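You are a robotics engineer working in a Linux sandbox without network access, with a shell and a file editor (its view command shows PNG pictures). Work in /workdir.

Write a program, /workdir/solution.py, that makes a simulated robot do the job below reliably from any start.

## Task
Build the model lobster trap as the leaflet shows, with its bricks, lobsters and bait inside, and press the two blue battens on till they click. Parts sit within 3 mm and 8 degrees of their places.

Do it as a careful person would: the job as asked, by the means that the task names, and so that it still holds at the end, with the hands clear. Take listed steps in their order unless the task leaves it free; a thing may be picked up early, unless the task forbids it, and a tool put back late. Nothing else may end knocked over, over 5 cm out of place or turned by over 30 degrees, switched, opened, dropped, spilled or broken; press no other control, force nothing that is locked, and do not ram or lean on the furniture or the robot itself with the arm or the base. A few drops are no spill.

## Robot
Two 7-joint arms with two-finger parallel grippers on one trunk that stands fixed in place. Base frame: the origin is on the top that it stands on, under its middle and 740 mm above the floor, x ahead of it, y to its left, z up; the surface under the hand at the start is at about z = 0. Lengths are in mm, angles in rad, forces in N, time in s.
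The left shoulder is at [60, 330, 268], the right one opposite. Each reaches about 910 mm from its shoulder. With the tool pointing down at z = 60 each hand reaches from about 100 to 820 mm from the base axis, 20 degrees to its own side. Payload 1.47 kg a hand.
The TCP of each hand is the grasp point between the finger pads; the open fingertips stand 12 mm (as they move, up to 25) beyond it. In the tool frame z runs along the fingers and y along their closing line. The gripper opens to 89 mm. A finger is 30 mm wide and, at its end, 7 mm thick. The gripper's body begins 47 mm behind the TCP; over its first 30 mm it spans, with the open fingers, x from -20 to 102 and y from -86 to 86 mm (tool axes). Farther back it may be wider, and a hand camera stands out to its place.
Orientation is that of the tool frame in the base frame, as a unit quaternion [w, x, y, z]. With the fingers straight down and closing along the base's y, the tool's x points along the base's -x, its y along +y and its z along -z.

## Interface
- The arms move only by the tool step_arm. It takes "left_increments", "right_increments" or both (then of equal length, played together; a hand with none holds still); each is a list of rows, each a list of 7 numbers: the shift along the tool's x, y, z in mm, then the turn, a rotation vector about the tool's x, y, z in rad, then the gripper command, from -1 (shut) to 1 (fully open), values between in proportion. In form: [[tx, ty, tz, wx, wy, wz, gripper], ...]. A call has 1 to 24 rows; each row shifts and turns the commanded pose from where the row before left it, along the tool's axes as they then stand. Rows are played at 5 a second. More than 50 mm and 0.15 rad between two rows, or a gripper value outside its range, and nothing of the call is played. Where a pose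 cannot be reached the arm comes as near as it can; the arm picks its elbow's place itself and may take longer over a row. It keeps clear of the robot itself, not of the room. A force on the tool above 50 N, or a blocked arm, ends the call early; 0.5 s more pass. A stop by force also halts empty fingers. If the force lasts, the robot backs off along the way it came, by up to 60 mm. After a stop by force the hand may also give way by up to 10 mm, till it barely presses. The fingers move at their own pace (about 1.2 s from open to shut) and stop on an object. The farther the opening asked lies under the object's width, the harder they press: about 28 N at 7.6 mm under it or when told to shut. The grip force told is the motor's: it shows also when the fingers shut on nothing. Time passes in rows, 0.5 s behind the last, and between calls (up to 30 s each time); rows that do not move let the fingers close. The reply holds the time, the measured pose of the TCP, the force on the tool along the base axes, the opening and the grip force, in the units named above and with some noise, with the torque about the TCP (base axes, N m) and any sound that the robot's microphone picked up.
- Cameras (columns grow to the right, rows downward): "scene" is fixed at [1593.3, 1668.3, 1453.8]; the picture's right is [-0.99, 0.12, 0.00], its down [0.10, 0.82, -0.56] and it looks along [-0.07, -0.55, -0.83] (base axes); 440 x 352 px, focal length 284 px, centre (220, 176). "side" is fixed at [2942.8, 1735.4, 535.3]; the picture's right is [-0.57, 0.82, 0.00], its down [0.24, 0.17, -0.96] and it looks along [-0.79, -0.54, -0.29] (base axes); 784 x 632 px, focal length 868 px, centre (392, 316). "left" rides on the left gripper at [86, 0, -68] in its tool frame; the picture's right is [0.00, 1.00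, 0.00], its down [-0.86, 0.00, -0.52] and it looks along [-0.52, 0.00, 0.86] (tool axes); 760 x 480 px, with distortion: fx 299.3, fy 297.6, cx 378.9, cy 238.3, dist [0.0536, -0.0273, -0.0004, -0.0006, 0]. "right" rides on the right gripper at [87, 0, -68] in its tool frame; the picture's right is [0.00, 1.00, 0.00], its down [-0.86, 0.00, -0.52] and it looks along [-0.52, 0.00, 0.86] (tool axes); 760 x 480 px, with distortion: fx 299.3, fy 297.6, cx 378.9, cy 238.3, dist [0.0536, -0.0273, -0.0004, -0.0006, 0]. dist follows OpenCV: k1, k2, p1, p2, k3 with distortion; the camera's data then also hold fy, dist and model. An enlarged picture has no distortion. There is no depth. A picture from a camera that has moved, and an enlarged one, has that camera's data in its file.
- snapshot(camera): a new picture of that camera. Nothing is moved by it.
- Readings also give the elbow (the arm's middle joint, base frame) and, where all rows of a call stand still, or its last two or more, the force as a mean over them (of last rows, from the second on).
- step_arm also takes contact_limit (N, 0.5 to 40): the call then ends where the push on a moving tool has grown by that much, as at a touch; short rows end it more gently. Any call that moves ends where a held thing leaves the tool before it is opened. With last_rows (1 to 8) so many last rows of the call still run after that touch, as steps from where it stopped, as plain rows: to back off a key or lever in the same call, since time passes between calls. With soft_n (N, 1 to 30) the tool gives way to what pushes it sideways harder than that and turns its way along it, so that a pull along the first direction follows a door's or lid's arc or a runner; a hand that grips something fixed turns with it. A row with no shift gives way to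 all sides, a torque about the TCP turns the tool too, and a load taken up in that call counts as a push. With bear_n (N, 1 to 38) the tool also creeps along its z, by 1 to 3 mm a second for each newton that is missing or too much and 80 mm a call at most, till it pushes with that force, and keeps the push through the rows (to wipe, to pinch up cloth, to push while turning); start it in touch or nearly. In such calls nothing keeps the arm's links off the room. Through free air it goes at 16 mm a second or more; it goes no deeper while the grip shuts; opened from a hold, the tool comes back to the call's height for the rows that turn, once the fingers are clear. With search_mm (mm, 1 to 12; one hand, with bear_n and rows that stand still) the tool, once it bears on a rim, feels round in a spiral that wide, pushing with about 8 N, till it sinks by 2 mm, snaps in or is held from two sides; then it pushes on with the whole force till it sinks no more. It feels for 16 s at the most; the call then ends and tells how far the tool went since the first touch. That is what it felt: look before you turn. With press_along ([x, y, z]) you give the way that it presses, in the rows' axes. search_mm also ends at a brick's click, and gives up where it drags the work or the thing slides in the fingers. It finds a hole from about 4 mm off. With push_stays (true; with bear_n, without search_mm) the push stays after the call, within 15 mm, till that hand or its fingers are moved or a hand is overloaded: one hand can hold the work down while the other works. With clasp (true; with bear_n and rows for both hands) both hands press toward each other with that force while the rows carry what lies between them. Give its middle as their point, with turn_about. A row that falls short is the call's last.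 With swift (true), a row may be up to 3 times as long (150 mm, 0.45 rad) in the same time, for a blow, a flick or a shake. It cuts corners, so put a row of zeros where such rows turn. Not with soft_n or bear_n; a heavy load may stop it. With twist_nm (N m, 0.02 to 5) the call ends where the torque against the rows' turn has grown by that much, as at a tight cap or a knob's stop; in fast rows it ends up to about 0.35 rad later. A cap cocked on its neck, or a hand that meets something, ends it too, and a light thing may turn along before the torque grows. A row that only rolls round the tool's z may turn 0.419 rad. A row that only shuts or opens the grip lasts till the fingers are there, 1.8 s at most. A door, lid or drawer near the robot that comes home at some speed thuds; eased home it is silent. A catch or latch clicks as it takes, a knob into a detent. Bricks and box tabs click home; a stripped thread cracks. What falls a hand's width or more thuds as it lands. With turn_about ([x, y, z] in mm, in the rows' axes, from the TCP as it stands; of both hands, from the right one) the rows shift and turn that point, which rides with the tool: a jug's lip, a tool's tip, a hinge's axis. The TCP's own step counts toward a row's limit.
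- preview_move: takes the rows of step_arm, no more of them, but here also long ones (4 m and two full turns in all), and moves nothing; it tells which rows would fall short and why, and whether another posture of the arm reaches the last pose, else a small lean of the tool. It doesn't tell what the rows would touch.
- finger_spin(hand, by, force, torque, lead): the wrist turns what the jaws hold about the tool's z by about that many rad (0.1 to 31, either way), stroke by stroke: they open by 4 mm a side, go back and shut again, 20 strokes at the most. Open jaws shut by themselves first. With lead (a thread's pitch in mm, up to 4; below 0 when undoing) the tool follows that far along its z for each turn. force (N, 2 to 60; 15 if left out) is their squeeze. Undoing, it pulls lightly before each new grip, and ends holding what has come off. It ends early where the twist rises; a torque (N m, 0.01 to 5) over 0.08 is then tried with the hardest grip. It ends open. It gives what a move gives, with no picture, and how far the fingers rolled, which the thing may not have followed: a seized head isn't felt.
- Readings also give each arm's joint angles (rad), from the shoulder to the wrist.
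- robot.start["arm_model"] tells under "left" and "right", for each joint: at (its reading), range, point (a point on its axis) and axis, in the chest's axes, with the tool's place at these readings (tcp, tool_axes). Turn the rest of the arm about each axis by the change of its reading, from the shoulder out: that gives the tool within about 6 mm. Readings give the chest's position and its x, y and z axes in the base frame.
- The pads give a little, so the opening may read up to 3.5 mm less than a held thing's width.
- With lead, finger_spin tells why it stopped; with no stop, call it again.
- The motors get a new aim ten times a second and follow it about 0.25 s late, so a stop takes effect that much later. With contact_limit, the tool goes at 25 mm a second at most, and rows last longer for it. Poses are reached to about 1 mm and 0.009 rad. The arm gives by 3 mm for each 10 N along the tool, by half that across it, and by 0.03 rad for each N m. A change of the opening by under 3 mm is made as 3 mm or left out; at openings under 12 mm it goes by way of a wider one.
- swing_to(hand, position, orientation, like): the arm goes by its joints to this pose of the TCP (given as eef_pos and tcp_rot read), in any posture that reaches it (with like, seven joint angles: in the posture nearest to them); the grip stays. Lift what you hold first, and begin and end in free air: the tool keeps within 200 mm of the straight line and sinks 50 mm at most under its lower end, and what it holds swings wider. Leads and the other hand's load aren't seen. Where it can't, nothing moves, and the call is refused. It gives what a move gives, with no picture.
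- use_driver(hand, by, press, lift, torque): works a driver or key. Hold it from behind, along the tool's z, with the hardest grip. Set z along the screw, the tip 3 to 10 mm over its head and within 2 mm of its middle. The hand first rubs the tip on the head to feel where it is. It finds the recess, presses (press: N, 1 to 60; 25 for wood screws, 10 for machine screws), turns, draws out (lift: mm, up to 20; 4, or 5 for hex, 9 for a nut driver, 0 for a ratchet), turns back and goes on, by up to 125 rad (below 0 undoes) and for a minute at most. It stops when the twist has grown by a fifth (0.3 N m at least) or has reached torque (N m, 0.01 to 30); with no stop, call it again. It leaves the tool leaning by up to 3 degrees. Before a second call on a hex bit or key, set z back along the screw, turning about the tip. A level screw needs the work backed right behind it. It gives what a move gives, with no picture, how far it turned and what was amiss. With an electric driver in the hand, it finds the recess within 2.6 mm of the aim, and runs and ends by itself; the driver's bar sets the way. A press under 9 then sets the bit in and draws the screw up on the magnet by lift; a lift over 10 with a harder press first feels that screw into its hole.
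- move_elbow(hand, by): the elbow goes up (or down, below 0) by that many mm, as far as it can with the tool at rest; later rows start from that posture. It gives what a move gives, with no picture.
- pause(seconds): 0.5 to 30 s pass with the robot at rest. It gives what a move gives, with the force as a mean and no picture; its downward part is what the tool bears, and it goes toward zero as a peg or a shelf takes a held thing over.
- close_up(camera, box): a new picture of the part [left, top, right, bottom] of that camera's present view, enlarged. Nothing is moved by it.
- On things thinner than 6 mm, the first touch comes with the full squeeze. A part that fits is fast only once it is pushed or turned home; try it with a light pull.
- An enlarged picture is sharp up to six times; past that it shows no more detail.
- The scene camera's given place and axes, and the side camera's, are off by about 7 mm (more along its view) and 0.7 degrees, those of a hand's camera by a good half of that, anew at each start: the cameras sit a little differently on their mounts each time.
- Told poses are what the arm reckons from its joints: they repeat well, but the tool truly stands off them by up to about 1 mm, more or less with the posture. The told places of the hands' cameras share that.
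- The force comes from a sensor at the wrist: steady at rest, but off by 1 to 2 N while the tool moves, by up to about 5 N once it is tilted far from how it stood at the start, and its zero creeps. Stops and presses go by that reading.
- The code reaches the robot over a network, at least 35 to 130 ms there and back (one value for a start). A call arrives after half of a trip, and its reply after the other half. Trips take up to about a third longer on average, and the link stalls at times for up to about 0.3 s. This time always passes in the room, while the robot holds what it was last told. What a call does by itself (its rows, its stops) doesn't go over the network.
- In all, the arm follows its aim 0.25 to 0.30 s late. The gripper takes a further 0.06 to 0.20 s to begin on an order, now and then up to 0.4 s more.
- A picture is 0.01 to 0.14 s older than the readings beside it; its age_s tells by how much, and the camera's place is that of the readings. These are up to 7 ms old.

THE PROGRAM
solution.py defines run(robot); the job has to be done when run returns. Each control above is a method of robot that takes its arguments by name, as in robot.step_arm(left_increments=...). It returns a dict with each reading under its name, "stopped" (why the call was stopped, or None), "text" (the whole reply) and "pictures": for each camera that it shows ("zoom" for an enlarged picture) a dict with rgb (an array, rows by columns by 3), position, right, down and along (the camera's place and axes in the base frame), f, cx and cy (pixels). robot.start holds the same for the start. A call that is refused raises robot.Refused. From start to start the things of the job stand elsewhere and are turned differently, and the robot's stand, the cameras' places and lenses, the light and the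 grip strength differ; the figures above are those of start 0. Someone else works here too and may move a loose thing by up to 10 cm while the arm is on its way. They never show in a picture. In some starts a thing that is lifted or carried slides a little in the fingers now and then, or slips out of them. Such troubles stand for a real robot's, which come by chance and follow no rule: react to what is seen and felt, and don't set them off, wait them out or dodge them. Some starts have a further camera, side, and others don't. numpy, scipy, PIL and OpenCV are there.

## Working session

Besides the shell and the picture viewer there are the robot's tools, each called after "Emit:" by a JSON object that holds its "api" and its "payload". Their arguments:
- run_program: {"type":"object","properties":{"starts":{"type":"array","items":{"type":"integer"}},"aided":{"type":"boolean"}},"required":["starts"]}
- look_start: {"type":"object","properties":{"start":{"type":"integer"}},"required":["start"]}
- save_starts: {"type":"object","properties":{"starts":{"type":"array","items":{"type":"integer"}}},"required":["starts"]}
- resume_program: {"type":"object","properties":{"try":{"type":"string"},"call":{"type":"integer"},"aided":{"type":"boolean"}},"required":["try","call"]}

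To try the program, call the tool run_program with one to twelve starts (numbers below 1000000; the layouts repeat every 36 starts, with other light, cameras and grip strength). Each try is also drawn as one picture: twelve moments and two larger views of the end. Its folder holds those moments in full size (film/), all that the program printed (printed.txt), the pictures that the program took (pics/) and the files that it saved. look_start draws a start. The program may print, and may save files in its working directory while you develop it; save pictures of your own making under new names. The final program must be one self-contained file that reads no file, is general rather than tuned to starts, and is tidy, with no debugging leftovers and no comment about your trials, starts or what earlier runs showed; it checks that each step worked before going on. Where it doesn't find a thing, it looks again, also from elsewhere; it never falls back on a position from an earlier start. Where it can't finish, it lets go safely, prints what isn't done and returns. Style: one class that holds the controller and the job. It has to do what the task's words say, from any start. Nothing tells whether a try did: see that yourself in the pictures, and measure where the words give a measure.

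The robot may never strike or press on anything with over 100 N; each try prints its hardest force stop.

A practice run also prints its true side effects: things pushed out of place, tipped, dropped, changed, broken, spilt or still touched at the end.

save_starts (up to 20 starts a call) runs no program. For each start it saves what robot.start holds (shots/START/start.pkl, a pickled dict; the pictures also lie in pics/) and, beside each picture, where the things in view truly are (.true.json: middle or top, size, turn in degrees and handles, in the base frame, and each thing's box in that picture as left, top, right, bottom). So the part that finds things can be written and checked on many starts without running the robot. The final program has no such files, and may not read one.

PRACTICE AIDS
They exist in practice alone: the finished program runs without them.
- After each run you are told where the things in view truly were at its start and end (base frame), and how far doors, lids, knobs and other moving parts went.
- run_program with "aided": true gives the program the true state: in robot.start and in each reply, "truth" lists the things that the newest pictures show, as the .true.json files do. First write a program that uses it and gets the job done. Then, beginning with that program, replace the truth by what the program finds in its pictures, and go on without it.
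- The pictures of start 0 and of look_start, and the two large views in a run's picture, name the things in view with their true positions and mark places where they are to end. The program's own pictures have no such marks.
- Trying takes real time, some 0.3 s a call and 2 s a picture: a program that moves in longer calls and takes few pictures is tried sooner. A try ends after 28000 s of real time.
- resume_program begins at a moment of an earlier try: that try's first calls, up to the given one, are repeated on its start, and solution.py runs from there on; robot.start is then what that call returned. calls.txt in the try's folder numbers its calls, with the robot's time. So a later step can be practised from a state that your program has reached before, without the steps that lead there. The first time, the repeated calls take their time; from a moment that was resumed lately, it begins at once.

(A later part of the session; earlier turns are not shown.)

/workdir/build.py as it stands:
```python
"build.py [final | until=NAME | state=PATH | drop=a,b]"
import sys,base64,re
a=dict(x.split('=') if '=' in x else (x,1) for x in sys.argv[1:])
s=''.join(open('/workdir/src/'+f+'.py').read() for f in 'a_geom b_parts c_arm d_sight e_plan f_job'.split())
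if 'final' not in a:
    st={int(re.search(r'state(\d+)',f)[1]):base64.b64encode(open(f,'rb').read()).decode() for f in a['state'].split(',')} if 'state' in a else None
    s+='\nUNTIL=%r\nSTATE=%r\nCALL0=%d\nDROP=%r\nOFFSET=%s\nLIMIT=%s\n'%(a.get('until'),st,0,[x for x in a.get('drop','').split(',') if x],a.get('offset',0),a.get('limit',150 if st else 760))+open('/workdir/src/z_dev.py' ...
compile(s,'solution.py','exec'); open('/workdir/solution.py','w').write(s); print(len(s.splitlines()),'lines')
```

Emit:
{"api": "run_program", "payload": {"starts": [3999,4019,3997,4003,4005,4006,4011,4018,4021,4024,4028,4001]}}

```text
start 3999: the program ran to its end; ended at 1074 s after 532 calls; force stops 0; side effects: none; picture: runs/060_start3999/film.png
truly, at the start (base frame, mm): trap floor middle [441.0, -24.0, 23.0], turned 143.0 degrees; side panel middle [620.0, -270.0, 52.0], turned 132.0 degrees; side panel middle [583.0, -304.0, 52.0], turned 132.0 degrees; top lath middle [765.0, -139.0, 30.0], turned 132.0 degrees; top lath middle [731.0, -170.0, 30.0], turned 132.0 degrees; top lath middle [697.0, -201.0, 30.0], turned 132.0 degrees; top lath middle [663.0, -232.0, 30.0], turned 132.0 degrees; end frame middle [262.0, 71.0, 61.0], turned 135.0 degrees; end frame middle [198.0, 134.0, 61.0], turned 135.0 degrees; net frame middle [230.0, 102.0, 53.0], turned 135.0 degrees; ballast brick middle [413.0, 315.0, 12.0], turned -46.0 degrees; toy lobster middle [385.0, 230.0, 21.0], turned 135.0 degrees; ballast brick middle [286.0, 223.0, 27.0], turned 135.0 degrees; toy lobster middle [307.0, 308.0, 21.0], turned 135.0 degrees; bait bead middle [240.0, 276.0, 32.0], turned 135.0 degrees; model buoy middle [205.0, 311.0, 53.0], turned 135.0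 degrees
truly, at the end (base frame, mm): trap floor middle [441.0, -24.0, 23.0], turned 143.0 degrees; side panel middle [393.0, -87.0, 55.0], turned 143.0 degrees; side panel middle [490.0, 40.0, 55.0], turned 143.0 degrees; top lath middle [409.0, -67.0, 107.0], turned 143.0 degrees; top lath middle [431.0, -38.0, 107.0], turned 143.0 degrees; top lath middle [453.0, -9.0, 107.0], turned 143.0 degrees; top lath middle [474.0, 20.0, 107.0], turned -37.0 degrees; end frame middle [533.0, -93.0, 64.0], turned 143.0 degrees; end frame middle [349.0, 46.0, 64.0], turned 143.0 degrees; net frame middle [441.0, -24.0, 56.0], turned 143.0 degrees; ballast brick middle [455.0, -100.0, 15.0], turned 143.0 degrees; toy lobster middle [419.0, 39.0, 19.0], turned 143.0 degrees; ballast brick middle [519.0, -16.0, 15.0], turned 143.0 degrees; toy lobster middle [375.0, -19.0, 19.0], turned 143.0 degrees; bait bead middle [487.0, -58.0, 20.0], turned -119.0 degrees; model buoy middle [441.0, -24.0, 138.0], turned -147.0 degrees

start 4019: the program ran to its end; ended at 968 s after 482 calls; force stops 0; side effects: none; picture: runs/060_start4019/film.png
truly, at the start (base frame, mm): trap floor middle [461.0, 7.0, 23.0], turned -129.0 degrees; side panel middle [614.0, -275.0, 52.0], turned 142.0 degrees; side panel middle [583.0, -315.0, 52.0], turned 142.0 degrees; top lath middle [733.0, -120.0, 30.0], turned 142.0 degrees; top lath middle [705.0, -157.0, 30.0], turned 142.0 degrees; top lath middle [677.0, -193.0, 30.0], turned 142.0 degrees; top lath middle [649.0, -230.0, 30.0], turned 142.0 degrees; end frame middle [262.0, 71.0, 61.0], turned 135.0 degrees; end frame middle [198.0, 134.0, 61.0], turned 135.0 degrees; net frame middle [230.0, 103.0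, 53.0], turned 135.0 degrees; ballast brick middle [359.0, 127.0, 27.0], turned 125.0 degrees; toy lobster middle [385.0, 230.0, 21.0], turned 135.0 degrees; ballast brick middle [286.0, 223.0, 27.0], turned 135.0 degrees; toy lobster middle [307.0, 308.0, 21.0], turned 135.0 degrees; bait bead middle [240.0, 276.0, 32.0], turned 135.0 degrees; model buoy middle [205.0, 311.0, 53.0], turned 135.0 degrees
truly, at the end (base frame, mm): trap floor middle [461.0, 8.0, 23.0], turned -129.0 degrees; side panel middle [523.0, -43.0, 55.0], turned 51.0 degrees; side panel middle [400.0, 59.0, 55.0], turned 51.0 degrees; top lath middle [504.0, -26.0, 107.0], turned 51.0 degrees; top lath middle [476.0, -4.0, 107.0], turned -129.0 degrees; top lath middle [448.0, 20.0, 107.0], turned 51.0 degrees; top lath middle [420.0, 42.0, 107.0], turned -129.0 degrees; end frame middle [535.0, 97.0, 64.0], turned -129.0 degrees; end frame middle [389.0, -81.0, 64.0], turned 51.0 degrees; net frame middle [462.0, 7.0, 56.0], turned -129.0 degrees; ballast brick middle [457.0, 86.0, 15.0], turned 51.0 degrees; toy lobster middle [398.0, -13.0, 19.0], turned -130.0 degrees; ballast brick middle [539.0, 18.0, 15.0], turned 51.0 degrees; toy lobster middle [453.0, -58.0, 19.0], turned -130.0 degrees; bait bead middle [499.0, 52.0, 20.0], turned 28.0 degrees; model buoy middle [462.0, 7.0, 138.0], turned 136.0 degrees

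start 3997: the program ran to its end; ended at 1047 s after 510 calls; force stops 0; side effects: none; picture: runs/060_start3997/film.png
truly, at the start (base frame, mm): trap floor middle [495.0, 60.0, 23.0], turned 79.0 degrees; side panel middle [436.0, -247.0, 52.0], turned 88.0 degrees; side panel middle [386.0, -245.0, 52.0], turned 88.0 degrees; top lath middle [632.0, -255.0, 30.0], turned 88.0 degrees; top lath middle [586.0, -253.0, 30.0], turned 88.0 degrees; top lath middle [540.0, -251.0, 30.0], turned 88.0 degrees; top lath middle [494.0, -249.0, 30.0], turned 88.0 degrees; end frame middle [404.0, 261.0, 61.0], turned 91.0 degrees; end frame middle [403.0, 351.0, 61.0], turned 91.0 degrees; net frame middle [403.0, 306.0, 53.0], turned 91.0 degrees; ballast brick middle [690.0, 332.0, 9.0], turned 86.0 degrees; toy lobster middle [604.0, 288.0, 21.0], turned 91.0 degrees; ballast brick middle [514.0, 315.0, 27.0], turned -28.0 degrees; toy lobster middle [602.0, 398.0, 21.0], turned 91.0 degrees; bait bead middle [508.0, 397.0, 32.0], turned -115.0 degrees; model buoy middle [532.0, 472.0, 53.0], turned 91.0 degrees
truly, at the end (base frame, mm): trap floor middle [497.0, 60.0, 23.0], turned 79.0 degrees; side panel middle [575.0, 44.0, 55.0], turned 79.0 degrees; side panel middle [418.0, 75.0, 55.0], turned 79.0 degrees; top lath middle [445.0, 70.0, 107.0], turned -101.0 degrees; top lath middle [479.0, 63.0, 107.0], turned 79.0 degrees; top lath middle [514.0, 56.0, 107.0], turned 79.0 degrees; top lath middle [550.0, 48.0, 107.0], turned 79.0 degrees; end frame middle [474.0, -53.0, 64.0], turned 79.0 degrees; end frame middle [519.0, 172.0, 64.0], turned 79.0 degrees; net frame middle [497.0, 60.0, 56.0], turned 79.0 degrees; ballast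 brick middle [434.0, 13.0, 15.0], turned -101.0 degrees; toy lobster middle [543.0, 107.0, 19.0], turned 79.0 degrees; ballast brick middle [538.0, -7.0, 15.0], turned -102.0 degrees; toy lobster middle [473.0, 121.0, 19.0], turned 79.0 degrees; bait bead middle [486.0, 3.0, 20.0], turned 56.0 degrees; model buoy middle [497.0, 60.0, 138.0], turned 159.0 degrees

start 4003: the program ran to its end; ended at 894 s after 476 calls; force stops 0; side effects: none; picture: runs/060_start4003/film.png
truly, at the start (base frame, mm): trap floor middle [474.0, 54.0, 23.0], turned 100.0 degrees; side panel middle [432.0, -248.0, 52.0], turned 91.0 degrees; side panel middle [382.0, -249.0, 52.0], turned 91.0 degrees; top lath middle [628.0, -243.0, 30.0], turned 91.0 degrees; top lath middle [582.0, -244.0, 30.0], turned 91.0 degrees; top lath middle [536.0, -246.0, 30.0], turned 91.0 degrees; top lath middle [490.0, -247.0, 30.0], turned 91.0 degrees; end frame middle [423.0, 270.0, 61.0], turned 87.0 degrees; end frame middle [427.0, 359.0, 61.0], turned 87.0 degrees; net frame middle [425.0, 314.0, 53.0], turned 87.0 degrees; ballast brick middle [708.0, 259.0, 12.0], turned -93.0 degrees; toy lobster middle [624.0, 284.0, 21.0], turned 87.0 degrees; ballast brick middle [533.0, 313.0, 27.0], turned -68.0 degrees; toy lobster middle [630.0, 394.0, 21.0], turned 87.0 degrees; bait bead middle [561.0, 422.0, 32.0], turned 87.0 degrees; model buoy middle [564.0, 472.0, 53.0], turned 87.0 degrees
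truly, at the end (base frame, mm): trap floor middle [474.0, 54.0, 23.0], turned 100.0 degrees; side panel middle [554.0, 68.0, 55.0], turned 100.0 degrees; side panel middle [396.0, 40.0, 55.0], turned -80.0 degrees; top lath middle [493.0, 57.0, 107.0], turned 100.0 degrees; top lath middle [529.0, 63.0, 107.0], turned 100.0 degrees; top lath middle [457.0, 51.0, 107.0], turned 100.0 degrees; top lath middle [422.0, 45.0, 107.0], turned 100.0 degrees; end frame middle [494.0, -60.0, 64.0], turned -80.0 degrees; end frame middle [455.0, 167.0, 64.0], turned 100.0 degrees; net frame middle [475.0, 54.0, 56.0], turned -80.0 degrees; ballast brick middle [433.0, -12.0, 15.0], turned -80.0 degrees; toy lobster middle [500.0, 115.0, 19.0], turned 99.0 degrees; ballast brick middle [537.0, 6.0, 15.0], turned -80.0 degrees; toy lobster middle [429.0, 103.0, 19.0], turned 100.0 degrees; bait bead middle [484.0, -3.0, 20.0], turned 91.0 degrees; model buoy middle [475.0, 53.0, 138.0], turned -153.0 degrees

start 4005: the program ran to its end; ended at 1049 s after 543 calls; force stops 0; side effects: none; picture: runs/060_start4005/film.png
truly, at the start (base frame, mm): trap floor middle [505.0, 66.0, 23.0], turned 89.0 degrees; side panel middle [428.0, -235.0, 52.0], turned 90.0 degrees; side panel middle [378.0, -235.0, 52.0], turned 90.0 degrees; top lath middle [624.0, -235.0, 30.0], turned 90.0 degrees; top lath middle [578.0, -235.0, 30.0], turned 90.0 degrees; top lath middle [532.0, -235.0, 30.0], turned 90.0 degrees; top lath middle [486.0, -235.0, 30.0], turned 90.0 degrees; end frame middle [430.0, 269.0, 61.0], turned 95.0 degrees; end frame middle [422.0, 359.0, 61.0], turned 95.0 degrees; net frame middle [426.0, 314.0, 53.0], turned 95.0 degrees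; ballast brick middle [512.0, 214.0, 9.0], turned 178.0 degrees; toy lobster middle [627.0, 313.0, 21.0], turned 95.0 degrees; ballast brick middle [546.0, 370.0, 27.0], turned 95.0 degrees; toy lobster middle [617.0, 422.0, 21.0], turned 95.0 degrees; bait bead middle [530.0, 434.0, 32.0], turned 41.0 degrees; model buoy middle [540.0, 490.0, 53.0], turned 95.0 degrees
truly, at the end (base frame, mm): trap floor middle [506.0, 67.0, 23.0], turned 89.0 degrees; side panel middle [586.0, 66.0, 55.0], turned 89.0 degrees; side panel middle [426.0, 68.0, 55.0], turned 89.0 degrees; top lath middle [488.0, 67.0, 107.0], turned 89.0 degrees; top lath middle [524.0, 66.0, 107.0], turned 89.0 degrees; top lath middle [451.0, 68.0, 107.0], turned 89.0 degrees; top lath middle [560.0, 66.0, 107.0], turned 89.0 degrees; end frame middle [504.0, -49.0, 64.0], turned -91.0 degrees; end frame middle [508.0, 181.0, 64.0], turned 89.0 degrees; net frame middle [506.0, 66.0, 56.0], turned 89.0 degrees; ballast brick middle [452.0, 10.0, 15.0], turned -91.0 degrees; toy lobster middle [542.0, 122.0, 19.0], turned 89.0 degrees; ballast brick middle [558.0, 8.0, 15.0], turned 89.0 degrees; toy lobster middle [471.0, 123.0, 19.0], turned 90.0 degrees; bait bead middle [505.0, 9.0, 20.0], turned 66.0 degrees; model buoy middle [506.0, 66.0, 138.0], turned 143.0 degrees

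start 4006: the program ran to its end; ended at 865 s after 451 calls; force stops 0; side effects: none; picture: runs/060_start4006/film.png
truly, at the start (base frame, mm): trap floor middle [473.0, -33.0, 23.0], turned 90.0 degrees; side panel middle [438.0, -322.0, 52.0], turned 87.0 degrees; side panel middle [388.0, -319.0, 52.0], turned 87.0 degrees; top lath middle [634.0, -332.0, 30.0], turned 87.0 degrees; top lath middle [588.0, -330.0, 30.0], turned 87.0 degrees; top lath middle [542.0, -328.0, 30.0], turned 87.0 degrees; top lath middle [496.0, -325.0, 30.0], turned 87.0 degrees; end frame middle [410.0, 168.0, 61.0], turned 88.0 degrees; end frame middle [414.0, 257.0, 61.0], turned 88.0 degrees; net frame middle [412.0, 212.0, 53.0], turned 88.0 degrees; ballast brick middle [681.0, 381.0, 22.0], turned 152.0 degrees; toy lobster middle [611.0, 184.0, 21.0], turned 88.0 degrees; ballast brick middle [528.0, 238.0, 27.0], turned 5.0 degrees; toy lobster middle [616.0, 294.0, 21.0], turned 88.0 degrees; bait bead middle [547.0, 322.0, 32.0], turned 88.0 degrees; model buoy middle [549.0, 372.0, 53.0], turned 88.0 degrees
truly, at the end (base frame, mm): trap floor middle [473.0, -33.0, 23.0], turned 90.0 degrees; side panel middle [553.0, -33.0, 55.0], turned 90.0 degrees; side panel middle [393.0, -33.0, 55.0], turned -90.0 degrees; top lath middle [455.0, -34.0, 107.0], turned 90.0 degrees; top lath middle [491.0, -33.0, 107.0], turned 90.0 degrees; top lath middle [527.0, -33.0, 107.0], turned 90.0 degrees; top lath middle [419.0, -33.0, 107.0], turned 90.0 degrees; end frame middle [473.0, -148.0, 64.0], turned -90.0 degrees; end frame middle [473.0, 81.0, 64.0], turned 90.0 degrees; net frame middle [473.0, -33.0, 56.0], turned -90.0 degrees;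 ballast brick middle [420.0, -91.0, 15.0], turned 90.0 degrees; toy lobster middle [509.0, 23.0, 19.0], turned 90.0 degrees; ballast brick middle [526.0, -91.0, 15.0], turned -90.0 degrees; toy lobster middle [438.0, 23.0, 19.0], turned 90.0 degrees; bait bead middle [474.0, -91.0, 20.0], turned -112.0 degrees; model buoy middle [473.0, -34.0, 138.0], turned 64.0 degrees

start 4011: the program ran to its end; ended at 1238 s after 582 calls; force stops 0; side effects: none; picture: runs/060_start4011/film.png
truly, at the start (base frame, mm): trap floor middle [525.0, 55.0, 23.0], turned 89.0 degrees; side panel middle [432.0, -228.0, 52.0], turned 90.0 degrees; side panel middle [382.0, -228.0, 52.0], turned 90.0 degrees; top lath middle [628.0, -229.0, 30.0], turned 90.0 degrees; top lath middle [582.0, -229.0, 30.0], turned 90.0 degrees; top lath middle [536.0, -229.0, 30.0], turned 90.0 degrees; top lath middle [490.0, -229.0, 30.0], turned 90.0 degrees; end frame middle [435.0, 265.0, 61.0], turned 90.0 degrees; end frame middle [435.0, 355.0, 61.0], turned 90.0 degrees; net frame middle [435.0, 310.0, 53.0], turned 90.0 degrees; ballast brick middle [543.0, 200.0, 12.0], turned -174.0 degrees; toy lobster middle [635.0, 290.0, 21.0], turned 90.0 degrees; ballast brick middle [560.0, 355.0, 27.0], turned 90.0 degrees; toy lobster middle [635.0, 400.0, 21.0], turned 90.0 degrees; bait bead middle [565.0, 425.0, 32.0], turned 90.0 degrees; model buoy middle [636.0, 472.0, 33.0], turned 43.0 degrees
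truly, at the end (base frame, mm): trap floor middle [526.0, 55.0, 23.0], turned 89.0 degrees; side panel middle [446.0, 56.0, 55.0], turned 89.0 degrees; side panel middle [606.0, 53.0, 55.0], turned -91.0 degrees; top lath middle [472.0, 56.0, 107.0], turned -91.0 degrees; top lath middle [508.0, 56.0, 107.0], turned 89.0 degrees; top lath middle [544.0, 54.0, 107.0], turned 89.0 degrees; top lath middle [580.0, 53.0, 107.0], turned 89.0 degrees; end frame middle [524.0, -61.0, 64.0], turned -91.0 degrees; end frame middle [528.0, 170.0, 64.0], turned 88.0 degrees; net frame middle [526.0, 54.0, 56.0], turned 89.0 degrees; ballast brick middle [472.0, -2.0, 15.0], turned -91.0 degrees; toy lobster middle [492.0, 112.0, 19.0], turned 89.0 degrees; ballast brick middle [577.0, -4.0, 15.0], turned 89.0 degrees; toy lobster middle [563.0, 110.0, 19.0], turned 89.0 degrees; bait bead middle [525.0, -3.0, 20.0], turned -69.0 degrees; model buoy middle [526.0, 54.0, 138.0], turned -66.0 degrees

start 4018: the program ran to its end; ended at 1041 s after 569 calls; force stops 0; side effects: none; picture: runs/060_start4018/film.png
truly, at the start (base frame, mm): trap floor middle [519.0, 51.0, 23.0], turned 90.0 degrees; side panel middle [431.0, -256.0, 52.0], turned 93.0 degrees; side panel middle [381.0, -259.0, 52.0], turned 93.0 degrees; top lath middle [627.0, -246.0, 30.0], turned 93.0 degrees; top lath middle [581.0, -248.0, 30.0], turned 93.0 degrees; top lath middle [535.0, -251.0, 30.0], turned 93.0 degrees; top lath middle [489.0, -253.0, 30.0], turned 93.0 degrees; end frame middle [425.0, 266.0, 61.0], turned 94.0 degrees; end frame middle [418.0, 356.0, 61.0], turned 94.0 degrees; net frame middle [422.0, 311.0, 53.0], turned 94.0 degrees; ballast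 brick middle [692.0, 298.0, 14.0], turned 102.0 degrees; toy lobster middle [623.0, 306.0, 21.0], turned 94.0 degrees; ballast brick middle [543.0, 365.0, 27.0], turned 94.0 degrees; toy lobster middle [614.0, 416.0, 21.0], turned 94.0 degrees; bait bead middle [543.0, 435.0, 32.0], turned 94.0 degrees; model buoy middle [539.0, 485.0, 53.0], turned 94.0 degrees
truly, at the end (base frame, mm): trap floor middle [521.0, 53.0, 23.0], turned 90.0 degrees; side panel middle [601.0, 53.0, 55.0], turned 90.0 degrees; side panel middle [441.0, 52.0, 55.0], turned -90.0 degrees; top lath middle [467.0, 53.0, 107.0], turned 90.0 degrees; top lath middle [539.0, 52.0, 107.0], turned 90.0 degrees; top lath middle [575.0, 52.0, 107.0], turned 90.0 degrees; top lath middle [504.0, 52.0, 107.0], turned 90.0 degrees; end frame middle [521.0, 167.0, 64.0], turned 90.0 degrees; end frame middle [521.0, -63.0, 64.0], turned -90.0 degrees; net frame middle [521.0, 52.0, 56.0], turned 90.0 degrees; ballast brick middle [467.0, -5.0, 15.0], turned 90.0 degrees; toy lobster middle [557.0, 108.0, 19.0], turned 90.0 degrees; ballast brick middle [573.0, -5.0, 15.0], turned 89.0 degrees; toy lobster middle [485.0, 108.0, 19.0], turned 91.0 degrees; bait bead middle [521.0, -4.0, 20.0], turned -67.0 degrees; model buoy middle [521.0, 52.0, 138.0], turned -155.0 degrees

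start 4021: the program ran to its end; ended at 2747 s after 1105 calls; force stops 0; side effects: none; picture: runs/060_start4021/film.png
truly, at the start (base frame, mm): trap floor middle [524.0, 16.0, 23.0], turned 85.0 degrees; side panel middle [430.0, -275.0, 52.0], turned 88.0 degrees; side panel middle [380.0, -274.0, 52.0], turned 88.0 degrees; top lath middle [626.0, -281.0, 30.0], turned 88.0 degrees; top lath middle [580.0, -280.0, 30.0], turned 88.0 degrees; top lath middle [534.0, -278.0, 30.0], turned 88.0 degrees; top lath middle [488.0, -277.0, 30.0], turned 88.0 degrees; end frame middle [435.0, 215.0, 61.0], turned 90.0 degrees; end frame middle [435.0, 305.0, 61.0], turned 90.0 degrees; net frame middle [435.0, 260.0, 53.0], turned 90.0 degrees; ballast brick middle [712.0, 311.0, 12.0], turned -77.0 degrees; toy lobster middle [635.0, 240.0, 21.0], turned 90.0 degrees; ballast brick middle [547.0, 290.0, 27.0], turned 75.0 degrees; toy lobster middle [635.0, 350.0, 21.0], turned 90.0 degrees; bait bead middle [583.0, 228.0, 32.0], turned 92.0 degrees; model buoy middle [558.0, 508.0, 15.0], turned 3.0 degrees
truly, at the end (base frame, mm): trap floor middle [524.0, 16.0, 23.0], turned 84.0 degrees; side panel middle [604.0, 8.0, 55.0], turned 84.0 degrees; side panel middle [445.0, 24.0, 55.0], turned -96.0 degrees; top lath middle [507.0, 17.0, 107.0], turned -96.0 degrees; top lath middle [543.0, 14.0, 107.0], turned -96.0 degrees; top lath middle [579.0, 10.0, 107.0], turned -96.0 degrees; top lath middle [472.0, 21.0, 107.0], turned -96.0 degrees; end frame middle [513.0, -99.0, 64.0], turned -96.0 degrees; end frame middle [536.0, 130.0, 64.0], turned 84.0 degrees; net frame middle [525.0, 15.0, 56.0], turned 84.0 degrees; ballast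 brick middle [466.0, -36.0, 15.0], turned -95.0 degrees; toy lobster middle [494.0, 75.0, 19.0], turned 84.0 degrees; ballast brick middle [572.0, -47.0, 15.0], turned 84.0 degrees; toy lobster middle [566.0, 68.0, 19.0], turned 84.0 degrees; bait bead middle [519.0, -42.0, 20.0], turned -139.0 degrees; model buoy middle [525.0, 15.0, 138.0], turned 99.0 degrees

start 4024: the program ran to its end; ended at 952 s after 484 calls; force stops 0; side effects: none; picture: runs/060_start4024/film.png
truly, at the start (base frame, mm): trap floor middle [485.0, -28.0, 23.0], turned 93.0 degrees; side panel middle [435.0, -354.0, 52.0], turned 98.0 degrees; side panel middle [386.0, -360.0, 52.0], turned 98.0 degrees; top lath middle [630.0, -328.0, 30.0], turned 98.0 degrees; top lath middle [584.0, -334.0, 30.0], turned 98.0 degrees; top lath middle [539.0, -340.0, 30.0], turned 98.0 degrees; top lath middle [493.0, -346.0, 30.0], turned 98.0 degrees; end frame middle [423.0, 170.0, 61.0], turned 88.0 degrees; end frame middle [425.0, 260.0, 61.0], turned 88.0 degrees; net frame middle [424.0, 215.0, 53.0], turned 88.0 degrees; ballast brick middle [708.0, 350.0, 12.0], turned -96.0 degrees; toy lobster middle [623.0, 189.0, 21.0], turned 88.0 degrees; ballast brick middle [560.0, 240.0, 27.0], turned -134.0 degrees; toy lobster middle [627.0, 299.0, 21.0], turned 88.0 degrees; bait bead middle [539.0, 314.0, 32.0], turned -88.0 degrees; model buoy middle [559.0, 376.0, 53.0], turned 88.0 degrees
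truly, at the end (base frame, mm): trap floor middle [486.0, -31.0, 23.0], turned 93.0 degrees; side panel middle [566.0, -27.0, 55.0], turned 93.0 degrees; side panel middle [407.0, -35.0, 55.0], turned -87.0 degrees; top lath middle [433.0, -34.0, 107.0], turned 93.0 degrees; top lath middle [504.0, -30.0, 107.0], turned 93.0 degrees; top lath middle [469.0, -32.0, 107.0], turned 93.0 degrees; top lath middle [541.0, -29.0, 107.0], turned 93.0 degrees; end frame middle [481.0, 83.0, 64.0], turned 93.0 degrees; end frame middle [493.0, -146.0, 64.0], turned -87.0 degrees; net frame middle [486.0, -32.0, 56.0], turned -87.0 degrees; ballast brick middle [436.0, -91.0, 15.0], turned -87.0 degrees; toy lobster middle [447.0, 23.0, 19.0], turned 93.0 degrees; ballast brick middle [543.0, -87.0, 15.0], turned -87.0 degrees; toy lobster middle [519.0, 26.0, 19.0], turned 93.0 degrees; bait bead middle [490.0, -89.0, 20.0], turned 113.0 degrees; model buoy middle [486.0, -32.0, 138.0], turned 111.0 degrees

start 4028: the program ran to its end; ended at 846 s after 444 calls; force stops 0; side effects: none; picture: runs/060_start4028/film.png
truly, at the start (base frame, mm): trap floor middle [539.0, 61.0, 23.0], turned 84.0 degrees; side panel middle [429.0, -255.0, 52.0], turned 90.0 degrees; side panel middle [379.0, -255.0, 52.0], turned 90.0 degrees; top lath middle [625.0, -255.0, 30.0], turned 90.0 degrees; top lath middle [579.0, -255.0, 30.0], turned 90.0 degrees; top lath middle [533.0, -255.0, 30.0], turned 90.0 degrees; top lath middle [487.0, -255.0, 30.0], turned 90.0 degrees; end frame middle [420.0, 267.0, 61.0], turned 90.0 degrees; end frame middle [420.0, 357.0, 61.0], turned 90.0 degrees; net frame middle [420.0, 312.0, 53.0], turned 90.0 degrees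; ballast brick middle [686.0, 246.0, 20.0], turned 169.0 degrees; toy lobster middle [620.0, 292.0, 21.0], turned 90.0 degrees; ballast brick middle [564.0, 320.0, 27.0], turned -98.0 degrees; toy lobster middle [620.0, 402.0, 21.0], turned 90.0 degrees; bait bead middle [540.0, 427.0, 32.0], turned -73.0 degrees; model buoy middle [550.0, 477.0, 53.0], turned 90.0 degrees
truly, at the end (base frame, mm): trap floor middle [539.0, 61.0, 23.0], turned 84.0 degrees; side panel middle [618.0, 52.0, 55.0], turned -96.0 degrees; side panel middle [460.0, 69.0, 55.0], turned 84.0 degrees; top lath middle [521.0, 62.0, 107.0], turned 84.0 degrees; top lath middle [485.0, 67.0, 107.0], turned 84.0 degrees; top lath middle [558.0, 59.0, 107.0], turned 84.0 degrees; top lath middle [593.0, 55.0, 107.0], turned 84.0 degrees; end frame middle [527.0, -54.0, 64.0], turned 83.0 degrees; end frame middle [552.0, 175.0, 64.0], turned 84.0 degrees; net frame middle [539.0, 61.0, 56.0], turned 84.0 degrees; ballast brick middle [481.0, 10.0, 15.0], turned 84.0 degrees; toy lobster middle [581.0, 112.0, 19.0], turned 84.0 degrees; ballast brick middle [585.0, -2.0, 15.0], turned -97.0 degrees; toy lobster middle [510.0, 120.0, 19.0], turned 84.0 degrees; bait bead middle [533.0, 4.0, 20.0], turned 107.0 degrees; model buoy middle [540.0, 61.0, 138.0], turned -166.0 degrees

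start 4001: the program ran to its end; ended at 935 s after 480 calls; force stops 0; side effects: none; picture: runs/060_start4001/film.png
truly, at the start (base frame, mm): trap floor middle [525.0, 27.0, 23.0], turned 87.0 degrees; side panel middle [436.0, -267.0, 52.0], turned 88.0 degrees; side panel middle [386.0, -266.0, 52.0], turned 88.0 degrees; top lath middle [632.0, -273.0, 30.0], turned 88.0 degrees; top lath middle [586.0, -272.0, 30.0], turned 88.0 degrees; top lath middle [540.0, -270.0, 30.0], turned 88.0 degrees; top lath middle [494.0, -269.0, 30.0], turned 88.0 degrees; end frame middle [435.0, 215.0, 61.0], turned 90.0 degrees; end frame middle [435.0, 305.0, 61.0], turned 90.0 degrees; net frame middle [435.0, 260.0, 53.0], turned 90.0 degrees; ballast brick middle [560.0, 220.0, 27.0], turned 90.0 degrees; toy lobster middle [635.0, 240.0, 21.0], turned 90.0 degrees; ballast brick middle [582.0, 309.0, 27.0], turned -96.0 degrees; toy lobster middle [635.0, 350.0, 21.0], turned 90.0 degrees; bait bead middle [552.0, 407.0, 32.0], turned -155.0 degrees; model buoy middle [599.0, 507.0, 15.0], turned -28.0 degrees
truly, at the end (base frame, mm): trap floor middle [525.0, 27.0, 23.0], turned 87.0 degrees; side panel middle [606.0, 23.0, 55.0], turned 87.0 degrees; side panel middle [446.0, 32.0, 55.0], turned -93.0 degrees; top lath middle [508.0, 28.0, 107.0], turned -93.0 degrees; top lath middle [472.0, 30.0, 107.0], turned -93.0 degrees; top lath middle [580.0, 24.0, 107.0], turned -93.0 degrees; top lath middle [543.0, 26.0, 107.0], turned -93.0 degrees; end frame middle [519.0, -88.0, 64.0], turned -94.0 degrees; end frame middle [532.0, 142.0, 64.0], turned 87.0 degrees; net frame middle [526.0, 27.0, 56.0], turned 86.0 degrees; ballast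 brick middle [469.0, -28.0, 15.0], turned 86.0 degrees; toy lobster middle [565.0, 81.0, 19.0], turned 87.0 degrees; ballast brick middle [575.0, -34.0, 15.0], turned -93.0 degrees; toy lobster middle [493.0, 85.0, 19.0], turned 86.0 degrees; bait bead middle [523.0, -30.0, 20.0], turned 170.0 degrees; model buoy middle [526.0, 27.0, 138.0], turned 84.0 degrees
```

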